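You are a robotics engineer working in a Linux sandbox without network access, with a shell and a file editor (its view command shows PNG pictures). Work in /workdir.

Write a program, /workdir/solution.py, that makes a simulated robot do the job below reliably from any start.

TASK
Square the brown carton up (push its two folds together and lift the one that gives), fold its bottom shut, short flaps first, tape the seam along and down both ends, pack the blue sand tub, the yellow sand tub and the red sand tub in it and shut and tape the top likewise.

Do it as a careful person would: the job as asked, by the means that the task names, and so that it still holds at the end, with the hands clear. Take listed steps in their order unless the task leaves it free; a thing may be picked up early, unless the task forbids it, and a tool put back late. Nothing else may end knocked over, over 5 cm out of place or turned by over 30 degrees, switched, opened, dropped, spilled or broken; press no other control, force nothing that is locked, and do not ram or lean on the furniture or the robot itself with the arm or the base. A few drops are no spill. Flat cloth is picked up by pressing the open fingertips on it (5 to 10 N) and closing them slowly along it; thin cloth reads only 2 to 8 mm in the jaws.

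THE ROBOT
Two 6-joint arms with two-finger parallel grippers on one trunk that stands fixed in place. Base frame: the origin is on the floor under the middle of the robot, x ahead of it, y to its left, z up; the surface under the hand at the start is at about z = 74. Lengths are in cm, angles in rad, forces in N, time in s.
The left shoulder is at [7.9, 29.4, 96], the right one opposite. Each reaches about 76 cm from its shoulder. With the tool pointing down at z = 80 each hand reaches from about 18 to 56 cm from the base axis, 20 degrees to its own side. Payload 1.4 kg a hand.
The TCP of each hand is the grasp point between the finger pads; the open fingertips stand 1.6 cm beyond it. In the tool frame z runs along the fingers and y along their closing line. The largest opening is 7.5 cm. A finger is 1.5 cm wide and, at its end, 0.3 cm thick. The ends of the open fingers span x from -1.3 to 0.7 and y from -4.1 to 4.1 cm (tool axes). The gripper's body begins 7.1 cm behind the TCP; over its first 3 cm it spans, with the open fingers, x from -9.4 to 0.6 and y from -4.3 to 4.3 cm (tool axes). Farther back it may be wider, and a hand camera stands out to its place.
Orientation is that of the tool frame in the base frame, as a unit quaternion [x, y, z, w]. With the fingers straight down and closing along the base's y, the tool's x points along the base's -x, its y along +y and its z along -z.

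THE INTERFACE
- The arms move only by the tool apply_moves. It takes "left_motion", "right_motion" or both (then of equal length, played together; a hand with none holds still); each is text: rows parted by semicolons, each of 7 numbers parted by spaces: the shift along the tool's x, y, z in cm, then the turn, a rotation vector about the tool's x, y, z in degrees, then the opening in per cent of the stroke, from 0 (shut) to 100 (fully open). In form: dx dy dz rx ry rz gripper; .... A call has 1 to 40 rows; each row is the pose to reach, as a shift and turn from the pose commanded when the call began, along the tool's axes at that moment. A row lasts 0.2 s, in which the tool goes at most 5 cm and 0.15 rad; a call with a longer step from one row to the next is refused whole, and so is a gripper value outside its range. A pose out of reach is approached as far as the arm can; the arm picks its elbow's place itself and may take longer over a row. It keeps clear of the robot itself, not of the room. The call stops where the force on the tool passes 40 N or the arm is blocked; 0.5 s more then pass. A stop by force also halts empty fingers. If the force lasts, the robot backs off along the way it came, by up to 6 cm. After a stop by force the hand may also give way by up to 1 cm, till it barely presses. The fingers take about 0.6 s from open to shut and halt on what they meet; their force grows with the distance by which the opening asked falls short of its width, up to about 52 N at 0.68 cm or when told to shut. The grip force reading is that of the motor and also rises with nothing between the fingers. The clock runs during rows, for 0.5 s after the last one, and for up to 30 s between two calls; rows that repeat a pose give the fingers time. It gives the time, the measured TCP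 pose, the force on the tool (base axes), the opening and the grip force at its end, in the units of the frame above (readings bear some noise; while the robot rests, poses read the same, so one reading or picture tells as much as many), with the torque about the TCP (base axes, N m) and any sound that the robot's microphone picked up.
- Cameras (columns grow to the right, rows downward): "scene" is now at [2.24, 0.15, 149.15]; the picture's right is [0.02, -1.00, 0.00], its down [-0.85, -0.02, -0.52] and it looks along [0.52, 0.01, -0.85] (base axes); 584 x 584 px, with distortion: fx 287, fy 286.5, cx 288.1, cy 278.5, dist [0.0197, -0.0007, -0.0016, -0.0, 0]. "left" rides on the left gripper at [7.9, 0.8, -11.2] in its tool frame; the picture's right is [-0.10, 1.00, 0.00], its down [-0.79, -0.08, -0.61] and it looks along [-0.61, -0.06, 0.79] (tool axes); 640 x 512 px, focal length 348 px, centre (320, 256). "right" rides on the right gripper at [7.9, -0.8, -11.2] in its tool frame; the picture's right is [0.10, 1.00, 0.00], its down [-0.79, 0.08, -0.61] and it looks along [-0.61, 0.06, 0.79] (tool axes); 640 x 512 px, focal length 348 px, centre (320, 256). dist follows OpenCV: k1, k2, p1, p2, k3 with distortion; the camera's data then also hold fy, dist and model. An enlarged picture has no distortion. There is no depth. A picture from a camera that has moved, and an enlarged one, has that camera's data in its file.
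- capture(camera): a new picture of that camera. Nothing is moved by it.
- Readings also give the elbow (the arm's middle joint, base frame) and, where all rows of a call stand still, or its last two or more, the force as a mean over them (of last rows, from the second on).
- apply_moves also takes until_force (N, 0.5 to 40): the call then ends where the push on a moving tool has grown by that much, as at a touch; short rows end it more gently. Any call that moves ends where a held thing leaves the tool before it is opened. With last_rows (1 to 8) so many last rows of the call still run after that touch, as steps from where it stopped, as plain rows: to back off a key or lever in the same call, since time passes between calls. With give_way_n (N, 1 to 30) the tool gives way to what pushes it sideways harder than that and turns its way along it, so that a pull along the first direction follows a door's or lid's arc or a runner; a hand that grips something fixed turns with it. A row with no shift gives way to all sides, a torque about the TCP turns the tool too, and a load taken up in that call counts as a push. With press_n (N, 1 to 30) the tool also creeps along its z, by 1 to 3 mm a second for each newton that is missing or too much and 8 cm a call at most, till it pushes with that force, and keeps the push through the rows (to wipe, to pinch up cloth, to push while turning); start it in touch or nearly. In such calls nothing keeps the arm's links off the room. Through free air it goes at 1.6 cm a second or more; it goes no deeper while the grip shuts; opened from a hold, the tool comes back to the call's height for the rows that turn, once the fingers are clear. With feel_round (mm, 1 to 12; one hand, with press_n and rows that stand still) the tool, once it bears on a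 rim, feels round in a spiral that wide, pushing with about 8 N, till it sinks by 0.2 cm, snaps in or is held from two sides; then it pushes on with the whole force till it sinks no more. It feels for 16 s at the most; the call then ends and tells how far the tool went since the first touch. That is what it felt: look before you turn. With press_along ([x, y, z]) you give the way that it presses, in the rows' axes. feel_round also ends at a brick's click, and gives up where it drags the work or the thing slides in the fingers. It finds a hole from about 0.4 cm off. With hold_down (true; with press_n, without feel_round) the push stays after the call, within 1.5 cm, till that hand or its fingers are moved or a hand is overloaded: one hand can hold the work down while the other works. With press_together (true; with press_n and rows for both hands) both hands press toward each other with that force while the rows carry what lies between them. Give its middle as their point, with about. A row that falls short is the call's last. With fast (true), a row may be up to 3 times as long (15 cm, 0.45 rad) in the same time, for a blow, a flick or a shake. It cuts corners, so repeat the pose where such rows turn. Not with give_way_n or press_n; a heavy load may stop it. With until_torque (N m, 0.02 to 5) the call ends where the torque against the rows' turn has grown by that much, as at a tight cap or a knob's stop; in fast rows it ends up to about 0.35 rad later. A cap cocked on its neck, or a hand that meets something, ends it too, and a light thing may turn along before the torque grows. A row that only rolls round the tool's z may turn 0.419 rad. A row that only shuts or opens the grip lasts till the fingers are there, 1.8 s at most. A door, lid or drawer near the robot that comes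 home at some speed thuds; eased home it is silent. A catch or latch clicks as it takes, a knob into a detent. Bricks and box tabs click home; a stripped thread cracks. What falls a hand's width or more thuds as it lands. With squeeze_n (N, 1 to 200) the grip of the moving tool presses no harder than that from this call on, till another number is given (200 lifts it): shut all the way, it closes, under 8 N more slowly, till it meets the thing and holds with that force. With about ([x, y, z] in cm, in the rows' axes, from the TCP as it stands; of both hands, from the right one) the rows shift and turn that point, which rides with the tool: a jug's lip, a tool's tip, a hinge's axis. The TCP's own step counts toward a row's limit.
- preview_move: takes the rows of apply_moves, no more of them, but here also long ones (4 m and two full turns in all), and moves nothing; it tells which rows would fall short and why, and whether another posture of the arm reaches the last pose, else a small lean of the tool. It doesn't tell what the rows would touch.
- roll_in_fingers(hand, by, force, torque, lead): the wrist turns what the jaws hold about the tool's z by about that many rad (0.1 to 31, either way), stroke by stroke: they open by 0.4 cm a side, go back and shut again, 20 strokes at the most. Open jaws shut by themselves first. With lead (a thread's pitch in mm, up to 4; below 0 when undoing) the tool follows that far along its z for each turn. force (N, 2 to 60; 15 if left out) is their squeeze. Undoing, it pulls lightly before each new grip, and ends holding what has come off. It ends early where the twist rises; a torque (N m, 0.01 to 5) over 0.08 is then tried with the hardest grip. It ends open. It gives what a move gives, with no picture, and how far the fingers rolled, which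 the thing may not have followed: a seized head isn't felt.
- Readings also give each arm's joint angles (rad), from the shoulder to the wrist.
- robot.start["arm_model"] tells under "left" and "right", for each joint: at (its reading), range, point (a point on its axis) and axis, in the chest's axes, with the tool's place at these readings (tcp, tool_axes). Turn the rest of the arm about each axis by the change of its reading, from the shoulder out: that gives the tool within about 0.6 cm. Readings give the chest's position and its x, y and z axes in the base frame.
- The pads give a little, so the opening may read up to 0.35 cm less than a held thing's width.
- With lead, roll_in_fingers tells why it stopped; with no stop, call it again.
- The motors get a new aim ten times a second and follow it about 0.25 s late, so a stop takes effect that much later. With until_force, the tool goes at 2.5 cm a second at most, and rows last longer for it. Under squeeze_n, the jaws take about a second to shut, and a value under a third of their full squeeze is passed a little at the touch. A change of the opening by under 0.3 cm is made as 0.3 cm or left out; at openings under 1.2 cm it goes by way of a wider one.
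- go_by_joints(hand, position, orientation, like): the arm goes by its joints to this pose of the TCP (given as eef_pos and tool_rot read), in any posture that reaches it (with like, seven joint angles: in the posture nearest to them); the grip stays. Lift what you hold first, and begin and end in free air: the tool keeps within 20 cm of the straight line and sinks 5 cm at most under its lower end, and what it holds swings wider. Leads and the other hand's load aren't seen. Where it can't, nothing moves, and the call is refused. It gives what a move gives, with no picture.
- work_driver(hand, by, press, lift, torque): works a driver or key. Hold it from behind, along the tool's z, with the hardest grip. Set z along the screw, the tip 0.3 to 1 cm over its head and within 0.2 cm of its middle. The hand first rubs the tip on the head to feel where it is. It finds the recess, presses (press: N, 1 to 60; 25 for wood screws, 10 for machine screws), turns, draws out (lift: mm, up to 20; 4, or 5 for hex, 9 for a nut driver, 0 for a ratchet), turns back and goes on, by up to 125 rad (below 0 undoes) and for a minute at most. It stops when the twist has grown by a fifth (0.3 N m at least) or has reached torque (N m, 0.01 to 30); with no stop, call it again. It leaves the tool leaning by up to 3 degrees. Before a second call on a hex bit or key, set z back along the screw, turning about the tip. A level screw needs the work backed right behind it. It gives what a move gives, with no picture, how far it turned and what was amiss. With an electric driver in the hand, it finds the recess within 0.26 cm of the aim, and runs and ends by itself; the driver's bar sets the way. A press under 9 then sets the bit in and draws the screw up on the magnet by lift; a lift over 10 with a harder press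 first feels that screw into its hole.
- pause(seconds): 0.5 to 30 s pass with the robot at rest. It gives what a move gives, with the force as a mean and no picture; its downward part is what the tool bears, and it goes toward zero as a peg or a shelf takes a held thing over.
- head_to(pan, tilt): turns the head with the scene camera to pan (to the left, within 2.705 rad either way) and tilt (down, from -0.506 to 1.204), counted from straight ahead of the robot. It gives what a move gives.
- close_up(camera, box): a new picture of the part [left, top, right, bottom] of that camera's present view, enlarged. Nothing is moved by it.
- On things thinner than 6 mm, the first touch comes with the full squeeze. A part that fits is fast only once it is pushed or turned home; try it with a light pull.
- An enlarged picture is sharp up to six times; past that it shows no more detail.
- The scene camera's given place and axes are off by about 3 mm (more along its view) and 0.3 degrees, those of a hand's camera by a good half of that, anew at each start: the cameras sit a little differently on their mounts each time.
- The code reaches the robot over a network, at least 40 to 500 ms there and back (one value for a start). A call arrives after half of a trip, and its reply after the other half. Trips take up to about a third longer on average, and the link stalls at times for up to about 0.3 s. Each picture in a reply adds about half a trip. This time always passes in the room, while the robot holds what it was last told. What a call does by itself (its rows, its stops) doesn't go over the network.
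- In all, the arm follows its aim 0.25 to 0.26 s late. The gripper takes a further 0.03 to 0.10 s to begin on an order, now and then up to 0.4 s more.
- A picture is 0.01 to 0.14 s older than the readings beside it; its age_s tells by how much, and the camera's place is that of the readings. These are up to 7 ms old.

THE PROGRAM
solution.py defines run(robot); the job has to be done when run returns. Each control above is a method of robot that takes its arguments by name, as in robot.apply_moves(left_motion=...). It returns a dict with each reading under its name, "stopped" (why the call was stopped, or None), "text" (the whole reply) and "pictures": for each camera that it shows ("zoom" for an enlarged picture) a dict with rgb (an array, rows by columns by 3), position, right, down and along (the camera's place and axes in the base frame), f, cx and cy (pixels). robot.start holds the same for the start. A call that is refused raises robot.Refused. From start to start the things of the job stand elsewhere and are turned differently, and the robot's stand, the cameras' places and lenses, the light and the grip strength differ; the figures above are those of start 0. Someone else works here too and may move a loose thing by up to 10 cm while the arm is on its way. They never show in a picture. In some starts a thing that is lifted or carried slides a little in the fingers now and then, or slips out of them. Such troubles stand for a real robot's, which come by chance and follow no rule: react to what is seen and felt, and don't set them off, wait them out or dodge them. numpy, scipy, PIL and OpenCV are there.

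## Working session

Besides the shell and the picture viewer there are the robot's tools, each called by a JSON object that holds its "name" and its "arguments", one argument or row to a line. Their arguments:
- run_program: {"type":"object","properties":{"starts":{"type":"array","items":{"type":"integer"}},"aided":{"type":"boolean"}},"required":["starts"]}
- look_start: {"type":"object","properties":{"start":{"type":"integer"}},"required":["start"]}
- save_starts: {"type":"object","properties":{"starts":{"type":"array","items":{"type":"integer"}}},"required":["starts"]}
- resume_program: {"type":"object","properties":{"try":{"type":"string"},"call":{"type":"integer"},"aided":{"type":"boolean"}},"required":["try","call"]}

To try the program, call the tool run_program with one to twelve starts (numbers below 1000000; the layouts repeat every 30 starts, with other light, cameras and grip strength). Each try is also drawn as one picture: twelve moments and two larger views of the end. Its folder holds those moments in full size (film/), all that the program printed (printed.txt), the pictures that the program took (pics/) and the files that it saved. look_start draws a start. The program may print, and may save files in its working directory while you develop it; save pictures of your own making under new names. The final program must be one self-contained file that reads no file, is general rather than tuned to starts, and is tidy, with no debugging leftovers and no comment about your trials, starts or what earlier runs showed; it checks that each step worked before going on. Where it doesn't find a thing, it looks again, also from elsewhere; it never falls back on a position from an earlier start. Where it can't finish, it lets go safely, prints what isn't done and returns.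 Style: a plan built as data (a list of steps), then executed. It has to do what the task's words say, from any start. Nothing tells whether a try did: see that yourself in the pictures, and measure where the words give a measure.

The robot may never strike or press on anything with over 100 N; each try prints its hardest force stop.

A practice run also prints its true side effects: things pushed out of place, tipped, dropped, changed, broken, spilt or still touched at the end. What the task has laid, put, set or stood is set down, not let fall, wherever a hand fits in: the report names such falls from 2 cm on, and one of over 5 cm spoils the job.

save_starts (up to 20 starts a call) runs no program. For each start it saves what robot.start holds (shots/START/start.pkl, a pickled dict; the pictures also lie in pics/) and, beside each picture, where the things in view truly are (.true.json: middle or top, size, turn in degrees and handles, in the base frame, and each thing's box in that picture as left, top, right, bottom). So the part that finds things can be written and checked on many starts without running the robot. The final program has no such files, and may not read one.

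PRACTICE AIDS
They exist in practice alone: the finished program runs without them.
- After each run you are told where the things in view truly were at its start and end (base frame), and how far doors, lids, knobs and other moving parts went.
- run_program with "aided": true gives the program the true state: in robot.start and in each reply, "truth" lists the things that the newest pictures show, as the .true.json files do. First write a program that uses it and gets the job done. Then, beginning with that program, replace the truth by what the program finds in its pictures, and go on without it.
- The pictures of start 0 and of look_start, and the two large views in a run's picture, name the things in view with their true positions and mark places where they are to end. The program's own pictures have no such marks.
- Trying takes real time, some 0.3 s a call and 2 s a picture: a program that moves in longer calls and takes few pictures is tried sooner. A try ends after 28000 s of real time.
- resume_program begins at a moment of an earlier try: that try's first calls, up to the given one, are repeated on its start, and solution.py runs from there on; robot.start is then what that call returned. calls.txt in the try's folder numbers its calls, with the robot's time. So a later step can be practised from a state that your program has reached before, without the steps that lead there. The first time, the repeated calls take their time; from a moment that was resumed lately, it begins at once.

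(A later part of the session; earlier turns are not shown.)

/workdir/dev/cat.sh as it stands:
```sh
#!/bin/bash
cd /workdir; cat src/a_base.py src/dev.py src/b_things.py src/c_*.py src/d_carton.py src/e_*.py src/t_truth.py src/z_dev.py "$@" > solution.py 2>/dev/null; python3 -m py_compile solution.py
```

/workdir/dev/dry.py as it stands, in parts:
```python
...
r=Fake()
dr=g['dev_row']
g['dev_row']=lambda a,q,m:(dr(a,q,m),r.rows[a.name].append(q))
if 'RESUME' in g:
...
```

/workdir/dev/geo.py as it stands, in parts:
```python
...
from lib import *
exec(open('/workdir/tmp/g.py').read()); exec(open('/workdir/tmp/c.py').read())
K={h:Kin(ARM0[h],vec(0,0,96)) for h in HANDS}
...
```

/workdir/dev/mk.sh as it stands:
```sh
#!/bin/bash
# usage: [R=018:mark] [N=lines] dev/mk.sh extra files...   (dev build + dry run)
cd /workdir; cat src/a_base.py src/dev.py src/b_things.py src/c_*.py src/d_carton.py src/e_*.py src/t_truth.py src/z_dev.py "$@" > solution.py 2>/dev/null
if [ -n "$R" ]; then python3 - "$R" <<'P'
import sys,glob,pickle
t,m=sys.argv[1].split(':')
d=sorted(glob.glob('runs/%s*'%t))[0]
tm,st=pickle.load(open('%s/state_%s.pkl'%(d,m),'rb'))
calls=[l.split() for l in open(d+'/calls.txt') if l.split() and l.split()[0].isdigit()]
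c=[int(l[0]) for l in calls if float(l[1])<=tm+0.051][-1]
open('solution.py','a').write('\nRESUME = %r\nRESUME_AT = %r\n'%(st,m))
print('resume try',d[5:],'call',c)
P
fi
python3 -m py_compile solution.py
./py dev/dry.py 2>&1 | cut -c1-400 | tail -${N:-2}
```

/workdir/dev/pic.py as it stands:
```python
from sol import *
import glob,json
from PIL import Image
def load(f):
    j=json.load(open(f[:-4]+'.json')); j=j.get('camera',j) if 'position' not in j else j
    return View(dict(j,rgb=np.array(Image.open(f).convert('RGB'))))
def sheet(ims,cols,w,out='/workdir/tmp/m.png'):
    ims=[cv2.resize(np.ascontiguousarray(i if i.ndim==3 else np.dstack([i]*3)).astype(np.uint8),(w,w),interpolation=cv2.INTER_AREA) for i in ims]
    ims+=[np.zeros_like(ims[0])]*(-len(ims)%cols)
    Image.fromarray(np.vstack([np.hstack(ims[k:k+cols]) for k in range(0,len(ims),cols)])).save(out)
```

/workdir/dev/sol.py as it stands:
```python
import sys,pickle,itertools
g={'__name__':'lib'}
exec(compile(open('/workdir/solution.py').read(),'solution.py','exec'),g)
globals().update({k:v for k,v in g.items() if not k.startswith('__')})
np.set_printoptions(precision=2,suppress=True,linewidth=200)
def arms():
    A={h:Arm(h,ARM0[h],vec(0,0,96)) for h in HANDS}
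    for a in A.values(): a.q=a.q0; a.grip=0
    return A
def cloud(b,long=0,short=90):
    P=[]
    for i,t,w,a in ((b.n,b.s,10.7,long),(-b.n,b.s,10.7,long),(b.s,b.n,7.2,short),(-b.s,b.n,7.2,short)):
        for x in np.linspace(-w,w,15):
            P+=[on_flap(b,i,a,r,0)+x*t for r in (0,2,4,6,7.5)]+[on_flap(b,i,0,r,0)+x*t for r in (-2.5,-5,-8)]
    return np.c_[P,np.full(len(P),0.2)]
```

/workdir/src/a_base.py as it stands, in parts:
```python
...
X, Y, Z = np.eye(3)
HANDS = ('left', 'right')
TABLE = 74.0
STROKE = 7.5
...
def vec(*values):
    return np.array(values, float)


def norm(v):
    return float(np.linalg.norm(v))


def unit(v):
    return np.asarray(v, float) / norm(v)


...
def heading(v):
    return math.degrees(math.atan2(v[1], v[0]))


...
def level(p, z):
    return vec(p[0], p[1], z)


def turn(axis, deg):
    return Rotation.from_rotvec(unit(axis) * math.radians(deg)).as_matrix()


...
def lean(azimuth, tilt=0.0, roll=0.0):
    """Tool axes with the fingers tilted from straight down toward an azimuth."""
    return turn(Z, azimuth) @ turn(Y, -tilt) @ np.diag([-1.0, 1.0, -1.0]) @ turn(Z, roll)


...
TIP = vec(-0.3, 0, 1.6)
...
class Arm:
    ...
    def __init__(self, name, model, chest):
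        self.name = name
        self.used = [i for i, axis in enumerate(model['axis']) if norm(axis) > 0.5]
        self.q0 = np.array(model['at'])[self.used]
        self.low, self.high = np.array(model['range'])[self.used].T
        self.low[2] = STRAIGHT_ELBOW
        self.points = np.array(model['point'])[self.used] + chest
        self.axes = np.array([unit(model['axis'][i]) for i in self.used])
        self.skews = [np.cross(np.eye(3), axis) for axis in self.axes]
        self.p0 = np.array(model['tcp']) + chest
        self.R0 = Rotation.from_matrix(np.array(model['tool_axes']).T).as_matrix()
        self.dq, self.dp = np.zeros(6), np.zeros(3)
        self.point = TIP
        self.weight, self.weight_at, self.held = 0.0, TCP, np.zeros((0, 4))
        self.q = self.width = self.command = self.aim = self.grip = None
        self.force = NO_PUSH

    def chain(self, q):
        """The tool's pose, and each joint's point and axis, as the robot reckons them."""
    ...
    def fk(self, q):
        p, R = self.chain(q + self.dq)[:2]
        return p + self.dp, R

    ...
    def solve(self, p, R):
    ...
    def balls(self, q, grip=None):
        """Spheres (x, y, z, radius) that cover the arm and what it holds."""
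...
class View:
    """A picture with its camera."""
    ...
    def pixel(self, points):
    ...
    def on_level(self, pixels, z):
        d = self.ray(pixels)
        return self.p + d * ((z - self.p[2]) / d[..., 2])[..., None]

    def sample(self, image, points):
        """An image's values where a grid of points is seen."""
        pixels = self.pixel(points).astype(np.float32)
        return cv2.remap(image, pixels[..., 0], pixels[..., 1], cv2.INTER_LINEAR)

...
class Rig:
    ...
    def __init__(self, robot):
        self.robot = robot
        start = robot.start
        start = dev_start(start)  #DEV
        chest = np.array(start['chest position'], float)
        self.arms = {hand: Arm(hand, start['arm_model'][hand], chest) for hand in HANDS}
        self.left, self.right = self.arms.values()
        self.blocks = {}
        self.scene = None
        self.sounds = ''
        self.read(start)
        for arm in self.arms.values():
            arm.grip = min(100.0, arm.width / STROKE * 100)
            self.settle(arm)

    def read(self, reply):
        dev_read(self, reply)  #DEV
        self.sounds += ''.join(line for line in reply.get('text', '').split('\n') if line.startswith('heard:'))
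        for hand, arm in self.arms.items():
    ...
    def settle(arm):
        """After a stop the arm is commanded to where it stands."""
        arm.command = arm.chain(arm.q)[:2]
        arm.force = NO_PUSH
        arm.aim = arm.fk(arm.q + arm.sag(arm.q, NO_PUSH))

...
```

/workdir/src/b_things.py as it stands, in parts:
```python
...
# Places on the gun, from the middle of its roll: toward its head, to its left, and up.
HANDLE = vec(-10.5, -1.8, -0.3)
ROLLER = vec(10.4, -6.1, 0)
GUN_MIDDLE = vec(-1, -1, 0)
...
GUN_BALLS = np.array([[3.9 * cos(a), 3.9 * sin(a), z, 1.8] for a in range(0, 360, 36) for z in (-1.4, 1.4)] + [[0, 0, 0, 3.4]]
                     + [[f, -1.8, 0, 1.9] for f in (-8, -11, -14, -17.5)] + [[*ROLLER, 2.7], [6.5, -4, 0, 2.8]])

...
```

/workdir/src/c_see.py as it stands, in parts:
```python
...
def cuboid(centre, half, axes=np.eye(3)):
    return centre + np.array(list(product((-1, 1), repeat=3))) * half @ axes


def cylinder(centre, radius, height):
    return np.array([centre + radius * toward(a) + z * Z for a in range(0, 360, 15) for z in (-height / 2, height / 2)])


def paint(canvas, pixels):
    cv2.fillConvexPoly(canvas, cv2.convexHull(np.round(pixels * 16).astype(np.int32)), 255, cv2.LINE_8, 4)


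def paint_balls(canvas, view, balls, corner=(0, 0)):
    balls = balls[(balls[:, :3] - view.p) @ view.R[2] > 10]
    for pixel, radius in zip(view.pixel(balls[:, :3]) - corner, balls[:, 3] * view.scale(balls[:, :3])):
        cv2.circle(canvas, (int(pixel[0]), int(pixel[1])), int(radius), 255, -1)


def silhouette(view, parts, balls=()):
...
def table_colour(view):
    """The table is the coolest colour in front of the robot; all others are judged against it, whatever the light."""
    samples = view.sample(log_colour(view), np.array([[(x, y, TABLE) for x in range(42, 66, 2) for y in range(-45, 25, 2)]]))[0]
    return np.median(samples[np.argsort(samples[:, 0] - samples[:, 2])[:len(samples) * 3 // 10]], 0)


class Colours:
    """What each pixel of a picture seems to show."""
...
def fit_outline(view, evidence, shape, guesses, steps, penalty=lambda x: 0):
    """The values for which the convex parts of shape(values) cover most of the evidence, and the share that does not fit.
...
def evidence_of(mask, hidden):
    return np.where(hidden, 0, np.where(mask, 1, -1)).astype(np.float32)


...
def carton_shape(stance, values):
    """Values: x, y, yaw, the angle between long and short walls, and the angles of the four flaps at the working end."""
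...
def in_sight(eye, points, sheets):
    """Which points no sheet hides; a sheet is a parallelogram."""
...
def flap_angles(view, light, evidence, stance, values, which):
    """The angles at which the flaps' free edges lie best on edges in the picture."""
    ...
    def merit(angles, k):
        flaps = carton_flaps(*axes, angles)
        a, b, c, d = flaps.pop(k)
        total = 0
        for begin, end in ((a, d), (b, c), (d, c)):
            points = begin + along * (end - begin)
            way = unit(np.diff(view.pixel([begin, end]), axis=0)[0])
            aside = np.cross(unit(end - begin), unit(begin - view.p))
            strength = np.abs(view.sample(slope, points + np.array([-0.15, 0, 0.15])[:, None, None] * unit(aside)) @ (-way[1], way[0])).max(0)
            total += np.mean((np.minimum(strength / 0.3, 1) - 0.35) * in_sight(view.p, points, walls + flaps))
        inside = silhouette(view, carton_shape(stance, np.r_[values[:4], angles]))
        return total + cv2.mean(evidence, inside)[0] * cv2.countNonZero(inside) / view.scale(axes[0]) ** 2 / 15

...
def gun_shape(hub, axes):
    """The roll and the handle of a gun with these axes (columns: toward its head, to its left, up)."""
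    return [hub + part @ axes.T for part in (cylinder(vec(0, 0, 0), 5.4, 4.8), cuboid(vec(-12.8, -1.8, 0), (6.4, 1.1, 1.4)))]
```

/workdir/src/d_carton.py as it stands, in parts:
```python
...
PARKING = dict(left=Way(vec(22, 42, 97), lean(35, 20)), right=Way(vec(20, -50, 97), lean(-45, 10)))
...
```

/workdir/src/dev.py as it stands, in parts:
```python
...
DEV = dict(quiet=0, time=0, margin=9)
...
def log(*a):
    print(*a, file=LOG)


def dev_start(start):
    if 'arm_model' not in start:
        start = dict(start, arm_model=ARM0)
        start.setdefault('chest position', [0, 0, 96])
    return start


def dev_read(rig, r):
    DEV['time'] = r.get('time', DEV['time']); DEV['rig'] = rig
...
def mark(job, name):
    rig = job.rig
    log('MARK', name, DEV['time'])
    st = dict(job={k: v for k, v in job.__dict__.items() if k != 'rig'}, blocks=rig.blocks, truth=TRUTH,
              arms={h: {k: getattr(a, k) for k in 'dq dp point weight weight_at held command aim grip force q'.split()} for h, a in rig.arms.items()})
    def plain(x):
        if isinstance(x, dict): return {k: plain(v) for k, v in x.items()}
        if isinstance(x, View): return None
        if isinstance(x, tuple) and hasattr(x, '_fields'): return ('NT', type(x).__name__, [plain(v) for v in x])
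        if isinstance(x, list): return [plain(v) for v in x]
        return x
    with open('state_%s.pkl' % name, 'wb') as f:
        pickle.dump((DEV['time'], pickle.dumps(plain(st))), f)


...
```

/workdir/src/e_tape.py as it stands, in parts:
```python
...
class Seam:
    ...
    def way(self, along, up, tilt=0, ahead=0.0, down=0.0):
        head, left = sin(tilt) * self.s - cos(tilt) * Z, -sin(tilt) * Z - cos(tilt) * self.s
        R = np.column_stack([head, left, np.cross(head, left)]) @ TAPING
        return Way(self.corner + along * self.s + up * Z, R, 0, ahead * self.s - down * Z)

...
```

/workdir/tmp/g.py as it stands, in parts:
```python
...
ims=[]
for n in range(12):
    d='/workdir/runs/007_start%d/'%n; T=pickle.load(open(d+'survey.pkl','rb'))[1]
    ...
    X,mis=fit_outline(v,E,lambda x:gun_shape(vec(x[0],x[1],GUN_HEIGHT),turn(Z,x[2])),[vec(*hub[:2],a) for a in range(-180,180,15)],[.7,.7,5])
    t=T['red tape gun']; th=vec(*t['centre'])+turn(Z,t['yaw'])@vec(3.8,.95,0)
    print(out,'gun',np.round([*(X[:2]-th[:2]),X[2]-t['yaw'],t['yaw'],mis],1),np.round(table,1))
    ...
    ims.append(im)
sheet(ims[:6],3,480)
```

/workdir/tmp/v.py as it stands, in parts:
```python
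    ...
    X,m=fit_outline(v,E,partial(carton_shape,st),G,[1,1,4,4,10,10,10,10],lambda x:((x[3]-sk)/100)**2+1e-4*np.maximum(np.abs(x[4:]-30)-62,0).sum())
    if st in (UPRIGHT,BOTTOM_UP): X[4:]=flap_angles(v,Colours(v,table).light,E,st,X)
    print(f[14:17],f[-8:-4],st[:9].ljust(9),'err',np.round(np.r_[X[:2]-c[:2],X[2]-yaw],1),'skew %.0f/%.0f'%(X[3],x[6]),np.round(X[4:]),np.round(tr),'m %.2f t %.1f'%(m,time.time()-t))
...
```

View /workdir/tmp/m.png

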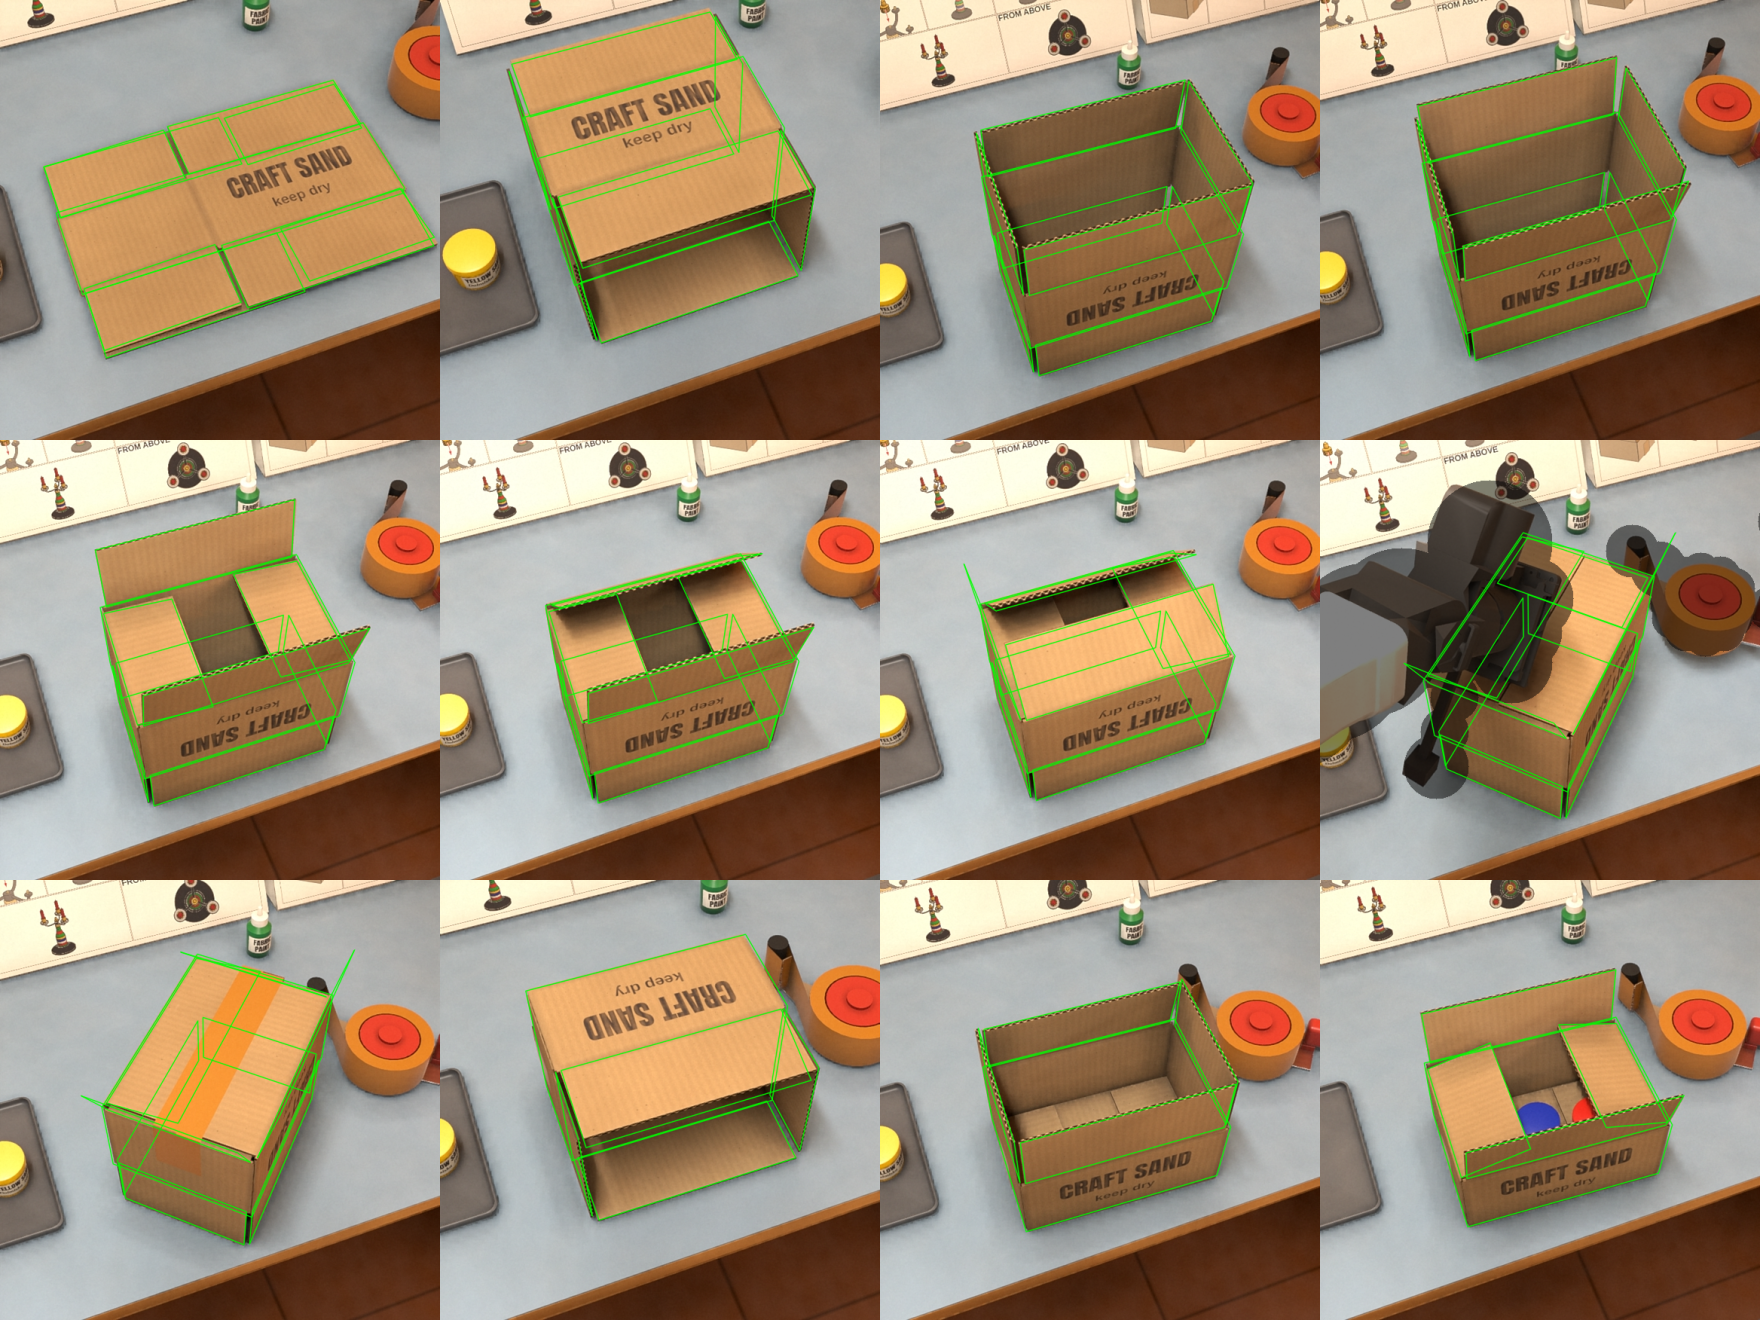

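```bash
cd /workdir && python3 - <<'E'
s=open('src/c_see.py').read()
old=s[s.index("            strength = np.abs(view.sample"):s.index("        inside = silhouette(view, carton_shape(stance, np.r_")]
new='''            band = points + np.array([-0.15, 0, 0.15])[:, None, None] * unit(aside)
            strength = np.minimum(np.abs(view.sample(slope, band) @ (-way[1], way[0])).max(0) / 0.3, 1)
            astray = view.sample(evidence, band).max(0) < -0.9
            total += np.mean((strength - 0.35 - 2 * astray) * in_sight(view.p, points, walls + flaps))
'''
s=s.replace(old,new)
open('src/c_see.py','w').write(s)
s=open('tmp/g.py').read()
s=s.replace("t=T['red tape gun'];","t=T.get('red tape gun',dict(centre=(0,0,0),yaw=0));")
open('tmp/g.py','w').write(s)
s=open('tmp/v.py').read()
s=s.replace("X[4:]=flap_angles(v,Colours(v,table).light,E,st,X)","lf=np.nanmax(tr[:2])>25; X[6:]=88 if lf else X[6:]; X[4:]=flap_angles(v,Colours(v,table).light,E,st,X,(0,1) if lf else (0,1,2,3))")
open('tmp/v.py','w').write(s)
E
dev/cat.sh tmp/e.py; ./py tmp/v.py | cut -c1-20,48- | sed -n '6,11p;19,22p'; ./py tmp/g.py
```

```text
061 0231 bottom up e/88 [-12.  44.  88.  88.] [-12.  46.  88.  88.] m 0.06 t 0.7
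061 0271 bottom up e/89 [44. 44. 88. 88.] [46. 45. 88. 87.] m 0.06 t 0.6
061 0328 bottom up e/89 [48. 44. 88. 88.] [46. nan 88. 87.] m 0.08 t 0.6
061 0351 bottom up e/89 [88. 88. 88. 88.] [90. 90. 90. 90.] m 0.05 t 0.7
063 0434 bottom up e/89 [84. 84. 88. 88.] [90. nan 90. 90.] m 0.08 t 0.6
063 0467 bottom up e/89 [-32.  80.  88.  88.] [90. 90. nan 90.] m 0.06 t 0.7
063 0837 upright   e/89 [48. -4. 88. 88.] [47. -5. 86. 87.] m 0.05 t 0.5
063 0876 upright   e/89 [44. 48. 88. 88.] [47. 48. 87. 87.] m 0.08 t 0.6
063 0912 upright   e/89 [48. 48. 88. 88.] [47. nan 87. 87.] m 0.10 t 0.5
063 0935 upright   e/89 [92. 84. 88. 88.] [90. 90. 90. 90.] m 0.06 t 0.5
 0 edge 29.5 tray[ 0.6 -0.1 -0.3 19.8 19.4] b 0.96[ 0.7 -0.3] y 1.00[ 0.7 -0.2] r 0.97[ 0.5 -0.3] gun [ 0.4 -0.5  2.4 -8.   0.1] [5.  5.1 5.2]
 1 edge 33.5 tray[ 0.1  0.4  0.1 19.9 19.4] b 0.97[0.1 0.3] y 1.00[0.2 0.3] r 0.99[-0.   0.2] gun [ 59.9 -57.2   0.9   0.    0.1] [4.7 4.7 4.8]
 2 edge 38.5 tray[-0.4  0.6  0.7 19.5 19.7] b 0.93[-0.4  0.5] y 0.99[-0.1  0.5] r 0.95[-0.5  0.4] gun [ 66.4 -53.    0.7   0.    0.1] [4.8 4.9 5. ]
 3 edge 34.0 tray[ 0.5  0.6 -0.5 19.8 19.2] b 1.00[0.5 0.6] y 0.99[0.4 0.6] r 1.00[0.2 0.6] gun [ 57.  -54.1   2.4   0.    0.1] [4.9 5.  5. ]
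 4 edge 33.5 tray[-0.2  0.  -0.5 19.3 19.8] b 0.96[-0.2 -0.2] y 1.00[-0. -0.] r 0.98[-0.3 -0.2] gun [ 64.3 -52.9  26.2   0.    0.1] [4.9 4.9 5. ]
 5 edge 29.0 tray[ 0.4  0.9  1.1 19.8 19.8] b 0.91[0.4 0.8] y 1.00[0.4 0.9] r 0.93[0.2 0.7] gun [ 61.7 -39.8   6.    0.    0.1] [4.9 4.9 4.9]
 6 edge 35.0 tray[ 1.3  0.6 -0.2 19.5 20.2] b 0.97[1.2 0.6] y 1.00[1.4 0.6] r 0.97[1.2 0.5] gun [ 67.5 -57.3   6.6   0.    0.1] [5.  5.1 5.1]
 7 edge 29.0 tray[ 0.3 -0.1 -0.5 19.9 19.3] b 0.99[ 0.2 -0.1] y 0.99[0.3 0. ] r 0.99[ 0.1 -0.2] gun [ 58.4 -51.6   0.7   0.    0. ] [4.9 5.  5.1]Traceback (most recent call last):
  File "/workdir/tmp/g.py", line 12, in <module>
    out='%2d edge %.1f tray'%(n,edge)+str(np.round([cx-T['order tray']['centre'][0],cy-T['order tray']['centre'][1],wrap(ang-T['order tray']['yaw'],90),*sz],1))
                                                       ~^^^^^^^^^^^^^^
KeyError: 'order tray'
```

View /workdir/tmp/m.png

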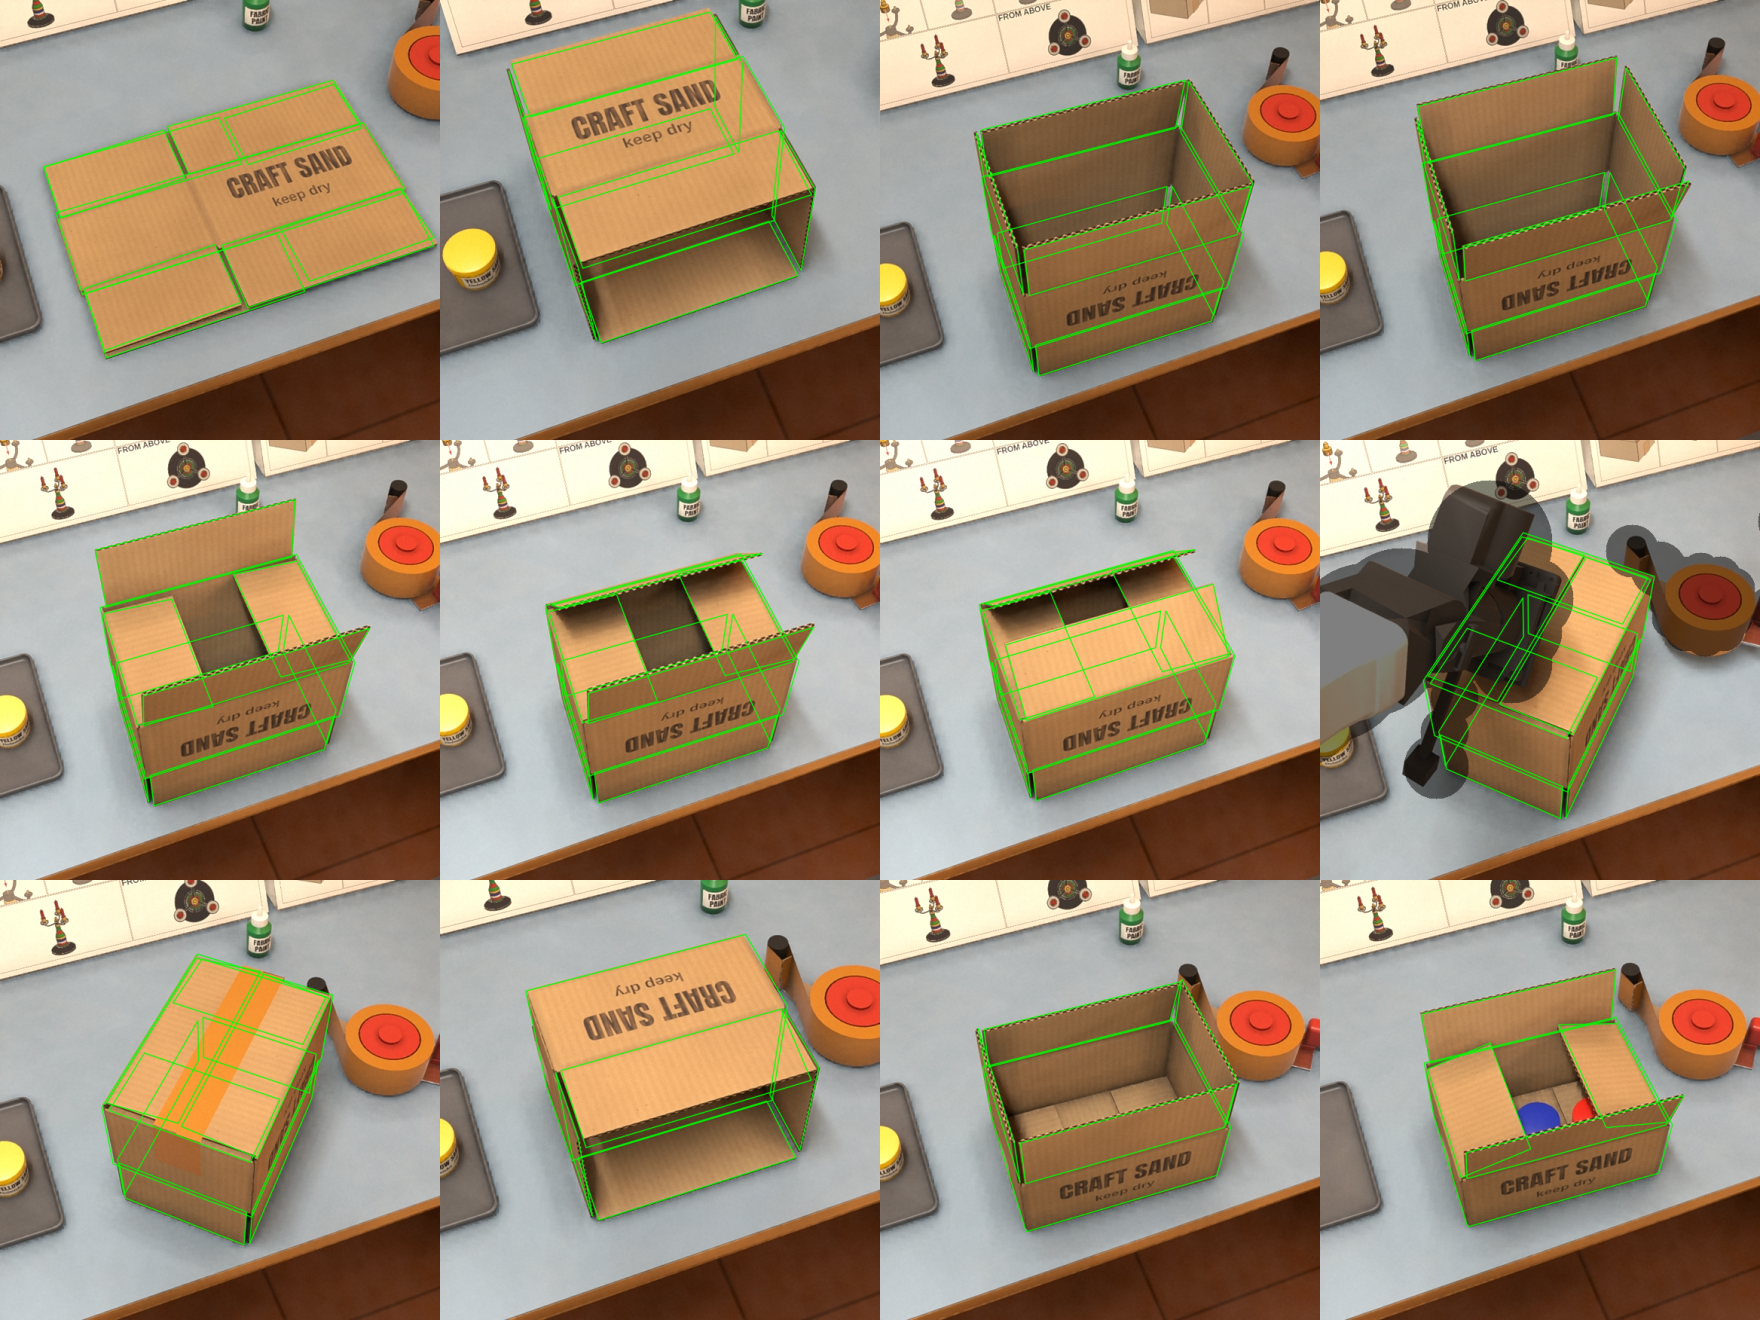

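```bash
cd /workdir && sed -i 's/^for n in range(12):/for n in (0,1,4,5,6,9,10,11):/; s/sheet(ims\[:6\],3,480)/sheet(ims[:4],4,420)/' tmp/g.py && sed -i "s/^    sc=load/    T.setdefault('order tray',dict(centre=(0,0),yaw=0))\n    sc=load/" tmp/g.py && ./py tmp/g.py | tail -3
```

```text
 9 edge 34.0 tray[ 0.3 -0.6  0.1 19.9 19.3] b 0.98[ 0.3 -0.7] y 0.99[ 0.4 -0.5] r 0.99[ 0.2 -0.7] gun [ 61.3 -53.7   6.3   0.    0.1] [5.1 5.1 5.2]
10 edge 29.0 tray[-0.  -0.1  0.8 19.6 19.1] b 0.99[ 0.  -0.3] y 1.00[ 0.1 -0.1] r 0.99[-0.1 -0.3] gun [  0.    0.    2.7 -11.    0.2] [4.9 5.  5. ]
11 edge 33.5 tray[-0.2  0.2  0.6 19.8 19.3] b 1.00[-0.1  0.2] y 0.98[-0.1  0.2] r 1.00[-0.2  0.1] gun [ 62.9 -55.6   8.7   0.    0.1] [5.  5.  5.1]
```

View /workdir/tmp/m.png

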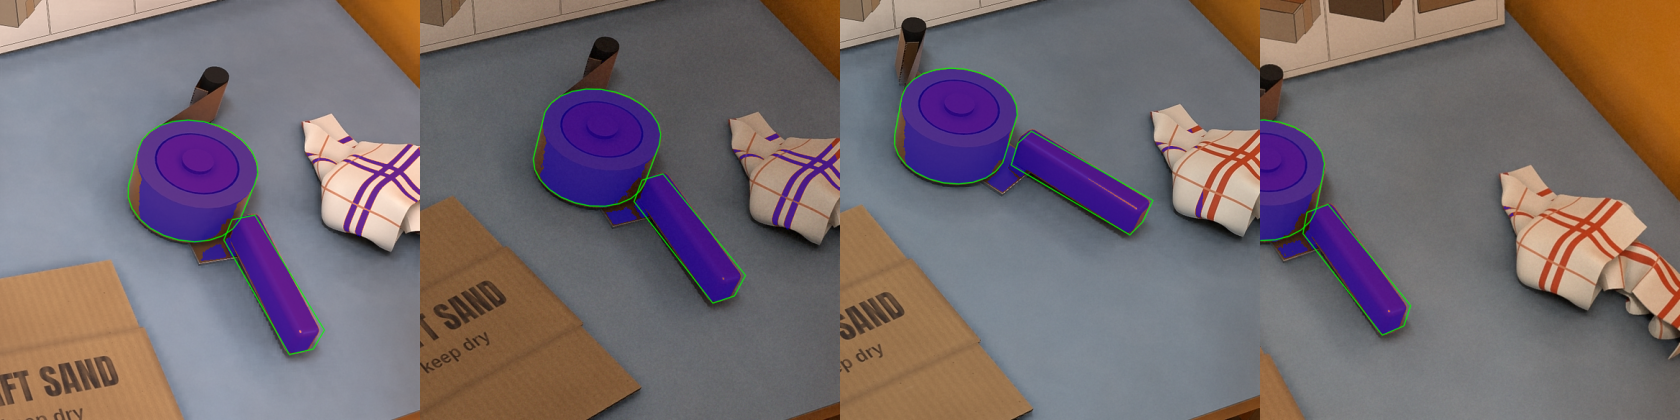

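```bash
cd /workdir && cat > tmp/g2.py <<'E'
from pic import *
P=[]
for n in range(30):
    s=pickle.load(open('/workdir/shots/%d/start.pkl'%n,'rb')); row=[]
    for h in HANDS:
        R=Rotation.from_quat(s[h+'_tool_rot']).as_matrix(); c=s['pictures'][h]
        row+=list((np.array(c['position'])-s[h+'_eef_pos'])@R)+list(np.array(c['along'])@R)
    P.append(row+list(s['pictures']['scene']['position'])+[s['pictures']['scene']['f']]+list(s['left_eef_pos'])+list(s['right_eef_pos']))
print(np.mean(P,0),np.std(P,0),sep='\n')
for n in (0,10):
    d='/workdir/runs/007_start%d/'%n; T=pickle.load(open(d+'survey.pkl','rb'))[1]; t=T['red tape gun']; print(t)
    sc=load(d+'pics/003_scene.png'); table=table_colour(sc); v=load(d+'pics/005_zoom.png'); G=Colours(v,table)
    A=turn(Z,t['yaw']); th=vec(*t['centre'])+A@vec(3.8,.95,0)
    E=evidence_of(G.orange|G.red,G.brown&~G.orange); E[silhouette(v,[cylinder(level(th,76),22,4)])==0]=0
    X,m=fit_outline(v,E,lambda x:[cylinder(vec(x[0],x[1],x[2]),x[3],x[4])],[vec(*th,5.4,4.8)],[.3]*5,lambda x:(x[2]-x[4]/2-74.5)**2); print(X,th)
    hub=vec(*X[:2],76.9)
    E=evidence_of(G.red,silhouette(v,[cylinder(hub,6,5)])>0); E[silhouette(v,[cylinder(level(th,76),21,4)])==0]=0
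    Y2,m=fit_outline(v,E,lambda x:[hub+cuboid(vec(x[0],x[1],x[2]),np.abs(x[3:6]))@A.T],[vec(-12.8,-1.8,0,6.4,1.1,1.4)],[.3]*6); print(Y2)
    Y2,m=fit_outline(v,E,lambda x:[hub+cuboid(vec(x[0],x[1],0),(x[3],1.1,x[4]))@turn(Z,t['yaw']+x[2]).T],[vec(-12.8,-1.8,0,6.4,1.4)],[.3,.3,2,.3,.3]); print(Y2)
E
./py tmp/g2.py
```

```text
[  7.91   0.8  -11.25  -0.61  -0.06   0.79   7.91  -0.77 -11.15  -0.61   0.06   0.79   2.16  -0.82 149.22 273.97  31.55  37.04  97.23  32.17 -15.78  97.26]
[ 0.08  0.08  0.01  0.    0.    0.    0.03  0.03  0.02  0.    0.    0.    0.59  0.8   0.64 21.32  3.05 14.77  2.49  2.58  5.01  2.31]
{'name': 'red tape gun', 'centre': [51.3, -51.8, 76.9], 'size': [30.7, 12.5, 5.8], 'yaw': -8.0, 'tilt': 0, 'foot_top_z': [74.0, 79.8], 'handles': [[41.8, -52.1, 76.9]]}
[ 55.45 -51.78  77.01   5.33   5.01] [ 55.2  -51.39  76.9 ]
[-12.62  -2.26   0.51   6.44   0.78   1.55]
[-12.12  -2.71  -0.64   6.73   1.04]
{'name': 'red tape gun', 'centre': [51.2, -51.1, 76.9], 'size': [30.7, 12.5, 5.8], 'yaw': -11.0, 'tilt': 0, 'foot_top_z': [74.0, 79.8], 'handles': [[41.7, -51.0, 76.9]]}
[ 55.02 -50.72  76.99   5.31   4.98] [ 55.11 -50.89  76.9 ]
[-12.56  -2.35   0.55   6.39   0.77   1.56]
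[-12.2   -2.69  -0.15   6.55   0.98]
```

```bash
cd /workdir && python3 - <<'E'
s=open('src/b_things.py').read()
s=s.replace("HANDLE = vec(-10.5, -1.8, -0.3)","HANDLE = vec(-10.5, -2.6, -0.3)").replace("ROLLER = vec(10.4, -6.1, 0)","ROLLER = vec(10.3, -6.0, 0)").replace("[[f, -1.8, 0, 1.9]","[[f, -2.6, 0, 1.7]")
open('src/b_things.py','w').write(s)
s=open('src/c_see.py').read()
s=s.replace("cylinder(vec(0, 0, 0), 5.4, 4.8), cuboid(vec(-12.8, -1.8, 0), (6.4, 1.1, 1.4))","cylinder(vec(0, 0, 0.1), 5.33, 5), cuboid(vec(-12.3, -2.6, 0), (6.6, 1.1, 1.05))")
open('src/c_see.py','w').write(s)
E
cat > src/c_true.py <<'E'


# ---------------------------------------------------------------- finding out where the hands truly are

def finger(side, sections):
    return np.array([(x, side * (STROKE / 2 + 0.15 + y), z) for z, back, thick in sections for x in (back, 0.7) for y in (0, thick)])


def landmarks(arm):
    """In tool axes: the hand camera's case and the two open fingertips, and the parts that they grow out of."""
    middle, axes = arm.camera[0] - 1.2 * arm.camera[1][2], arm.camera[1]
    marks = [cuboid(middle, 1.1, axes)] + [finger(side, ((1.6, -0.4, 0.15), (-1.4, -3.7, 1))) for side in (1, -1)]
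    stems = [np.vstack([cuboid(middle, 0.6), cuboid(vec(-2, 0, -12.5), 0.7)])]
    return marks, stems + [finger(side, ((-1.2, -3.5, 1), (-5.5, -9, 2.2))) for side in (1, -1)]


def outline_filter(view, arm, q, which):
    """A filter that answers to a landmark's dark outline on a light ground, its corner in the picture, and the share in sight."""
    p, R = arm.fk(q)
    marks, stems = ([view.pixel(p + part @ R.T) for part in parts] for parts in landmarks(arm))
    mark, scale = marks.pop(which), view.scale(p)
    corner = np.floor(mark.min(0) - 0.7 * scale).astype(int)
    body, rest = np.zeros((2, *np.ceil(mark.max(0) + 0.7 * scale - corner).astype(int)[::-1]), np.uint8)
    paint(body, mark - corner)
    for other in marks + stems:
        paint(rest, other - corner)
    paint_balls(rest, view, np.delete(arm.balls(q), [0, 1, 2, 3, 4, 5, 14, 15, 16], 0) * (1, 1, 1, 0.9), corner)
    whole = cv2.GaussianBlur(body.astype(np.float32), (0, 0), 0.15 * scale) - body
    seen = whole * (cv2.GaussianBlur(rest, (0, 0), 0.1 * scale) < 30)
    outer, inner = np.maximum(seen, 0), np.maximum(-seen, 0)
    return outer / (outer.sum() + 1) - inner / (inner.sum() + 1), corner, np.abs(seen).sum() / np.abs(whole).sum()


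def find_landmark(view, light, arm, q, which, reach):
    """The pixel at which a landmark's middle is seen, within reach of where it is expected, or None."""
    pattern, corner, share = outline_filter(view, arm, q, which)
    p, R = arm.fk(q)
    span = int(reach * view.scale(p)) + 2
    size = np.array(pattern.shape[::-1]) + 2 * span
    window = cv2.getRectSubPix(np.clip(light, -0.9, -0.15), tuple(size.tolist()), tuple((corner - span + (size - 1) / 2).tolist()))
    contrast = cv2.GaussianBlur(cv2.matchTemplate(window, pattern, cv2.TM_CCORR), (0, 0), 1)
    if share < 0.5 or contrast.max() < 0.2:
        return None
    shift = np.array(cv2.minMaxLoc(contrast)[3]) - span
    return view.pixel(p + R @ landmarks(arm)[0][which].mean(0)) + shift


ERROR_SPREAD = np.r_[np.radians([1, 1, 1, 4, 4, 4]), 2, 2, 2, 0.25, 0.25, 0.25]


def fit_arm(arm, shots, touches):
    """Fit the errors of the joint readings to pictures (view, lightness, joint angles) and to touches (joint angles, height).

    Returns how many of the landmarks agree with the fit.
    """
    middles = [mark.mean(0) for mark in landmarks(arm)[0]]
    errors = np.zeros(12)

    def misses(x, sightings):
        arm.dq, arm.dp = x[:6], x[6:9]
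        poses = [arm.fk(q) for _, _, q in shots]
        return np.array([(shots[k][0].pixel(poses[k][0] + poses[k][1] @ (middles[which] + x[9:] * (which == 0))) - pixel)
                         / shots[k][0].scale(poses[k][0]) for k, which, pixel in sightings]).reshape(-1, 2)

    def residuals(x, sightings, noise):
        seen = misses(x, sightings).ravel() / noise
        felt = [(lowest_point(arm, q) - z) / noise * 2 for q, z in touches]
        return np.r_[seen, felt, 0.7 * x / ERROR_SPREAD]

    arm.dq, arm.dp = errors[:6], errors[6:9]
    for reach, marks, noise in ((4, [0], 0.8), (2, [0, 1, 2], 0.4), (0.8, [0, 1, 2], 0.2)):
        found = [(k, which, find_landmark(view, light, arm, q, which, reach)) for k, (view, light, q) in enumerate(shots) for which in marks]
        found = [sighting for sighting in found if sighting[2] is not None]
        errors = least_squares(residuals, errors, loss='soft_l1', x_scale=ERROR_SPREAD, args=(found, noise)).x
        apart = np.linalg.norm(misses(errors, found), axis=1)
    log('   CAL', arm.name, np.round(np.degrees(errors[:6]), 1), np.round(errors[6:], 2), ' '.join('%d.%d:%.2f' % (k, w, a) for (k, w, _), a in zip(found, apart)), [round(lowest_point(arm, q) - z, 2) for q, z in touches])  #DEV
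    return int((apart < 0.4).sum())


def lowest_point(arm, q):
    p, R = arm.fk(q)
    return min((p + R @ vec(x, 0, 1.6))[2] for x in (-0.4, 0.7))
E
python3 - <<'E'
s=open('/workdir/src/a_base.py').read()
s=s.replace("self.q = self.width = self.command = self.aim = self.grip = None","self.q = self.width = self.command = self.aim = self.grip = self.camera = None")
s=s.replace("""            self.settle(arm)

    def read""","""            self.settle(arm)
            view, (p, R) = View(start['pictures'][arm.name]), arm.command
            arm.camera = (view.p - p) @ R, view.R @ R

    def read""")
open('/workdir/src/a_base.py','w').write(s)
s=open('/workdir/src/dev.py').read()
s=s.replace("'dq dp point weight","'camera dq dp point weight")
s=s.replace("        start.setdefault('chest position', [0, 0, 96])\n","        start.setdefault('chest position', [0, 0, 96])\n    if not all(h in start.get('pictures', {}) for h in HANDS):\n        d = dict(rgb=0, position=[0, 0, 0], right=X, down=Y, along=Z, f=1, cx=0, cy=0)\n        start = dict(start, pictures=dict(left=d, right=d))\n")
open('/workdir/src/dev.py','w').write(s)
s=open('/workdir/dev/sol.py').read()
s=s.replace("a.q=a.q0; a.grip=0","a.q=a.q0; a.grip=0; k=1 if a.name=='left' else -1; a.camera=vec(7.91,.79*k,-11.2),np.array([[-0.10*k,1,0],[-0.79,-0.08*k,-0.61],[-0.61,-0.06*k,0.79]])")
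open('/workdir/dev/sol.py','w').write(s)
s=open('/workdir/dev/dry.py').read()
s=s.replace("g['dev_row']=lambda a,q,m:(dr(a,q,m),r.rows[a.name].append(q))","ALL=[]\ng['dev_row']=lambda a,q,m:(dr(a,q,m),r.rows[a.name].append(q),ALL.append((a.name,q,a.point)))")
s+="pickle.dump(ALL,open('/tmp/dry/rows.pkl','wb'))\n"
open('/workdir/dev/dry.py','w').write(s)
E
N=2 dev/mk.sh tmp/e.py; cat > tmp/post.py <<'E'
from pic import *
A=arms(); sc=load('/workdir/runs/065_start28/pics/010_scene.png'); sc.K[:2]*=3; sc.dist[:]=0
rows=pickle.load(open('/tmp/dry/rows.pkl','rb')); rng=np.random.default_rng(0)
def jac(arm,q,pt):
    p,R,pts,ax=arm.chain(q); return np.c_[np.cross(ax,p+R@pt-pts).T,np.eye(3)],p+R@pt,R
for h,arm in A.items():
    arm.grip=100
    W=[jac(arm,q,pt) for n,q,pt in rows if n==h]; W=[np.c_[J,np.zeros((3,3))] for J,p,R in W if p[2]<97 and p[0]>38]; M=sum(J.T@J for J in W)/len(W)
    mid=[m.mean(0) for m in landmarks(arm)[0]]; cand=[]
    while len(cand)<500:
        p=np.round(vec(rng.uniform(36,56),rng.uniform(-25,-8) if h=='left' else rng.uniform(-34,-10),rng.uniform(85,100)))
        az,tilt,roll=np.round(vec(heading(p-arm.points[0])+rng.uniform(-80,80),rng.uniform(0,80),rng.uniform(-110,110))/5)*5
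        R=lean(az,tilt,roll)
        G=sc.on_level(sc.pixel(p+np.array(mid)@R.T),TABLE); ok=(G[:,0]>43.5)&(G[:,0]<68)&(G[:,1]<-13)&(G[:,1]>-40)
        if not ok[0]: continue
        q,m=arm.solve(p,R)
        if m<.3 or (arm.balls(q)[:,2]-arm.balls(q)[:,3]).min()<83: continue
        sh=[outline_filter(sc,arm,q,k)[2] for k in range(3)]
        vis=[k for k in range(3) if ok[k] and sh[k]>(.72 if k==0 else .56)]
        if 0 not in vis: continue
        I=np.zeros((12,12))
        for k in vis:
            J,P,R=jac(arm,q,mid[k]); d=unit(P-sc.p); J=np.c_[J,R*(k==0)]; J=J-np.outer(d,d@J); I+=J.T@J/(.2**2 if k==0 else .25**2)
        cand.append((I,q,(*p,az,tilt,roll),vis))
    I0=np.diag((.7/ERROR_SPREAD)**2)
    Jt=np.r_[jac(arm,arm.solve(vec(46,-12 if h=='left' else -28,75),lean(-45 if h=='left' else 0,45))[0],TIP)[0][2],0,0,0]
    for touch in (0,1):
      I1=I0+touch*np.outer(Jt,Jt)/.2**2
      cost=lambda S:np.trace(np.linalg.solve(I1+sum(cand[i][0] for i in S),M))**.5
      for N in (6,8):
        S=[]
        for _ in range(N): S.append(min((i for i in range(len(cand)) if i not in S),key=lambda i:cost(S+[i])))
        for k in list(range(N))*2: S[k]=min((i for i in range(len(cand)) if i not in S[:k]+S[k+1:] and all(norm(cand[i][1]-cand[j][1])>.45 for j in S[:k]+S[k+1:])),key=lambda i:cost(S[:k]+S[k+1:]+[i]))
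        print(h,touch,N,'rms %.2f'%cost(S))
    home=arm.solve(PARKING[h].p,PARKING[h].R)[0]
    order=min(itertools.permutations(S),key=lambda o:sum(np.abs(a-b).max() for a,b in zip([home]+[cand[i][1] for i in o],[cand[i][1] for i in o]+[home])))
    print([tuple(int(t) for t in cand[i][2]) for i in order],[cand[i][3] for i in order])
E
time ./py tmp/post.py
```

```text
   margin 0.38 
DRY OK arms gap 1.7 time 889 cpu 13.3
left 0 6 rms 0.82
left 0 8 rms 0.74
left 1 6 rms 0.46
left 1 8 rms 0.42
[(39, -24, 97, -20, 70, 85), (40, -25, 100, -95, 75, 0), (37, -19, 100, -90, 50, -85), (38, -21, 99, -80, 60, -100), (52, -23, 91, -70, 75, -75), (54, -23, 90, -60, 75, -100), (49, -8, 99, -20, 70, -60), (51, -19, 87, 10, 70, -40)] [[0], [0], [0, 1], [0, 1], [0, 1], [0, 1], [0], [0]]
right 0 6 rms 0.78
right 0 8 rms 0.67
right 1 6 rms 0.51
right 1 8 rms 0.46
[(48, -12, 91, 95, 60, 0), (43, -11, 96, 75, 75, -5), (44, -11, 90, 30, 70, -75), (44, -11, 97, 75, 75, 75), (55, -14, 89, 85, 70, 105), (52, -21, 89, 75, 20, 65), (38, -13, 99, 15, 15, -15), (37, -31, 95, -45, 60, 55)] [[0, 1, 2], [0, 2], [0], [0, 1], [0, 2], [0, 2], [0], [0]]
real	2m44.936s
user	2m43.408s
sys	0m0.759s
```

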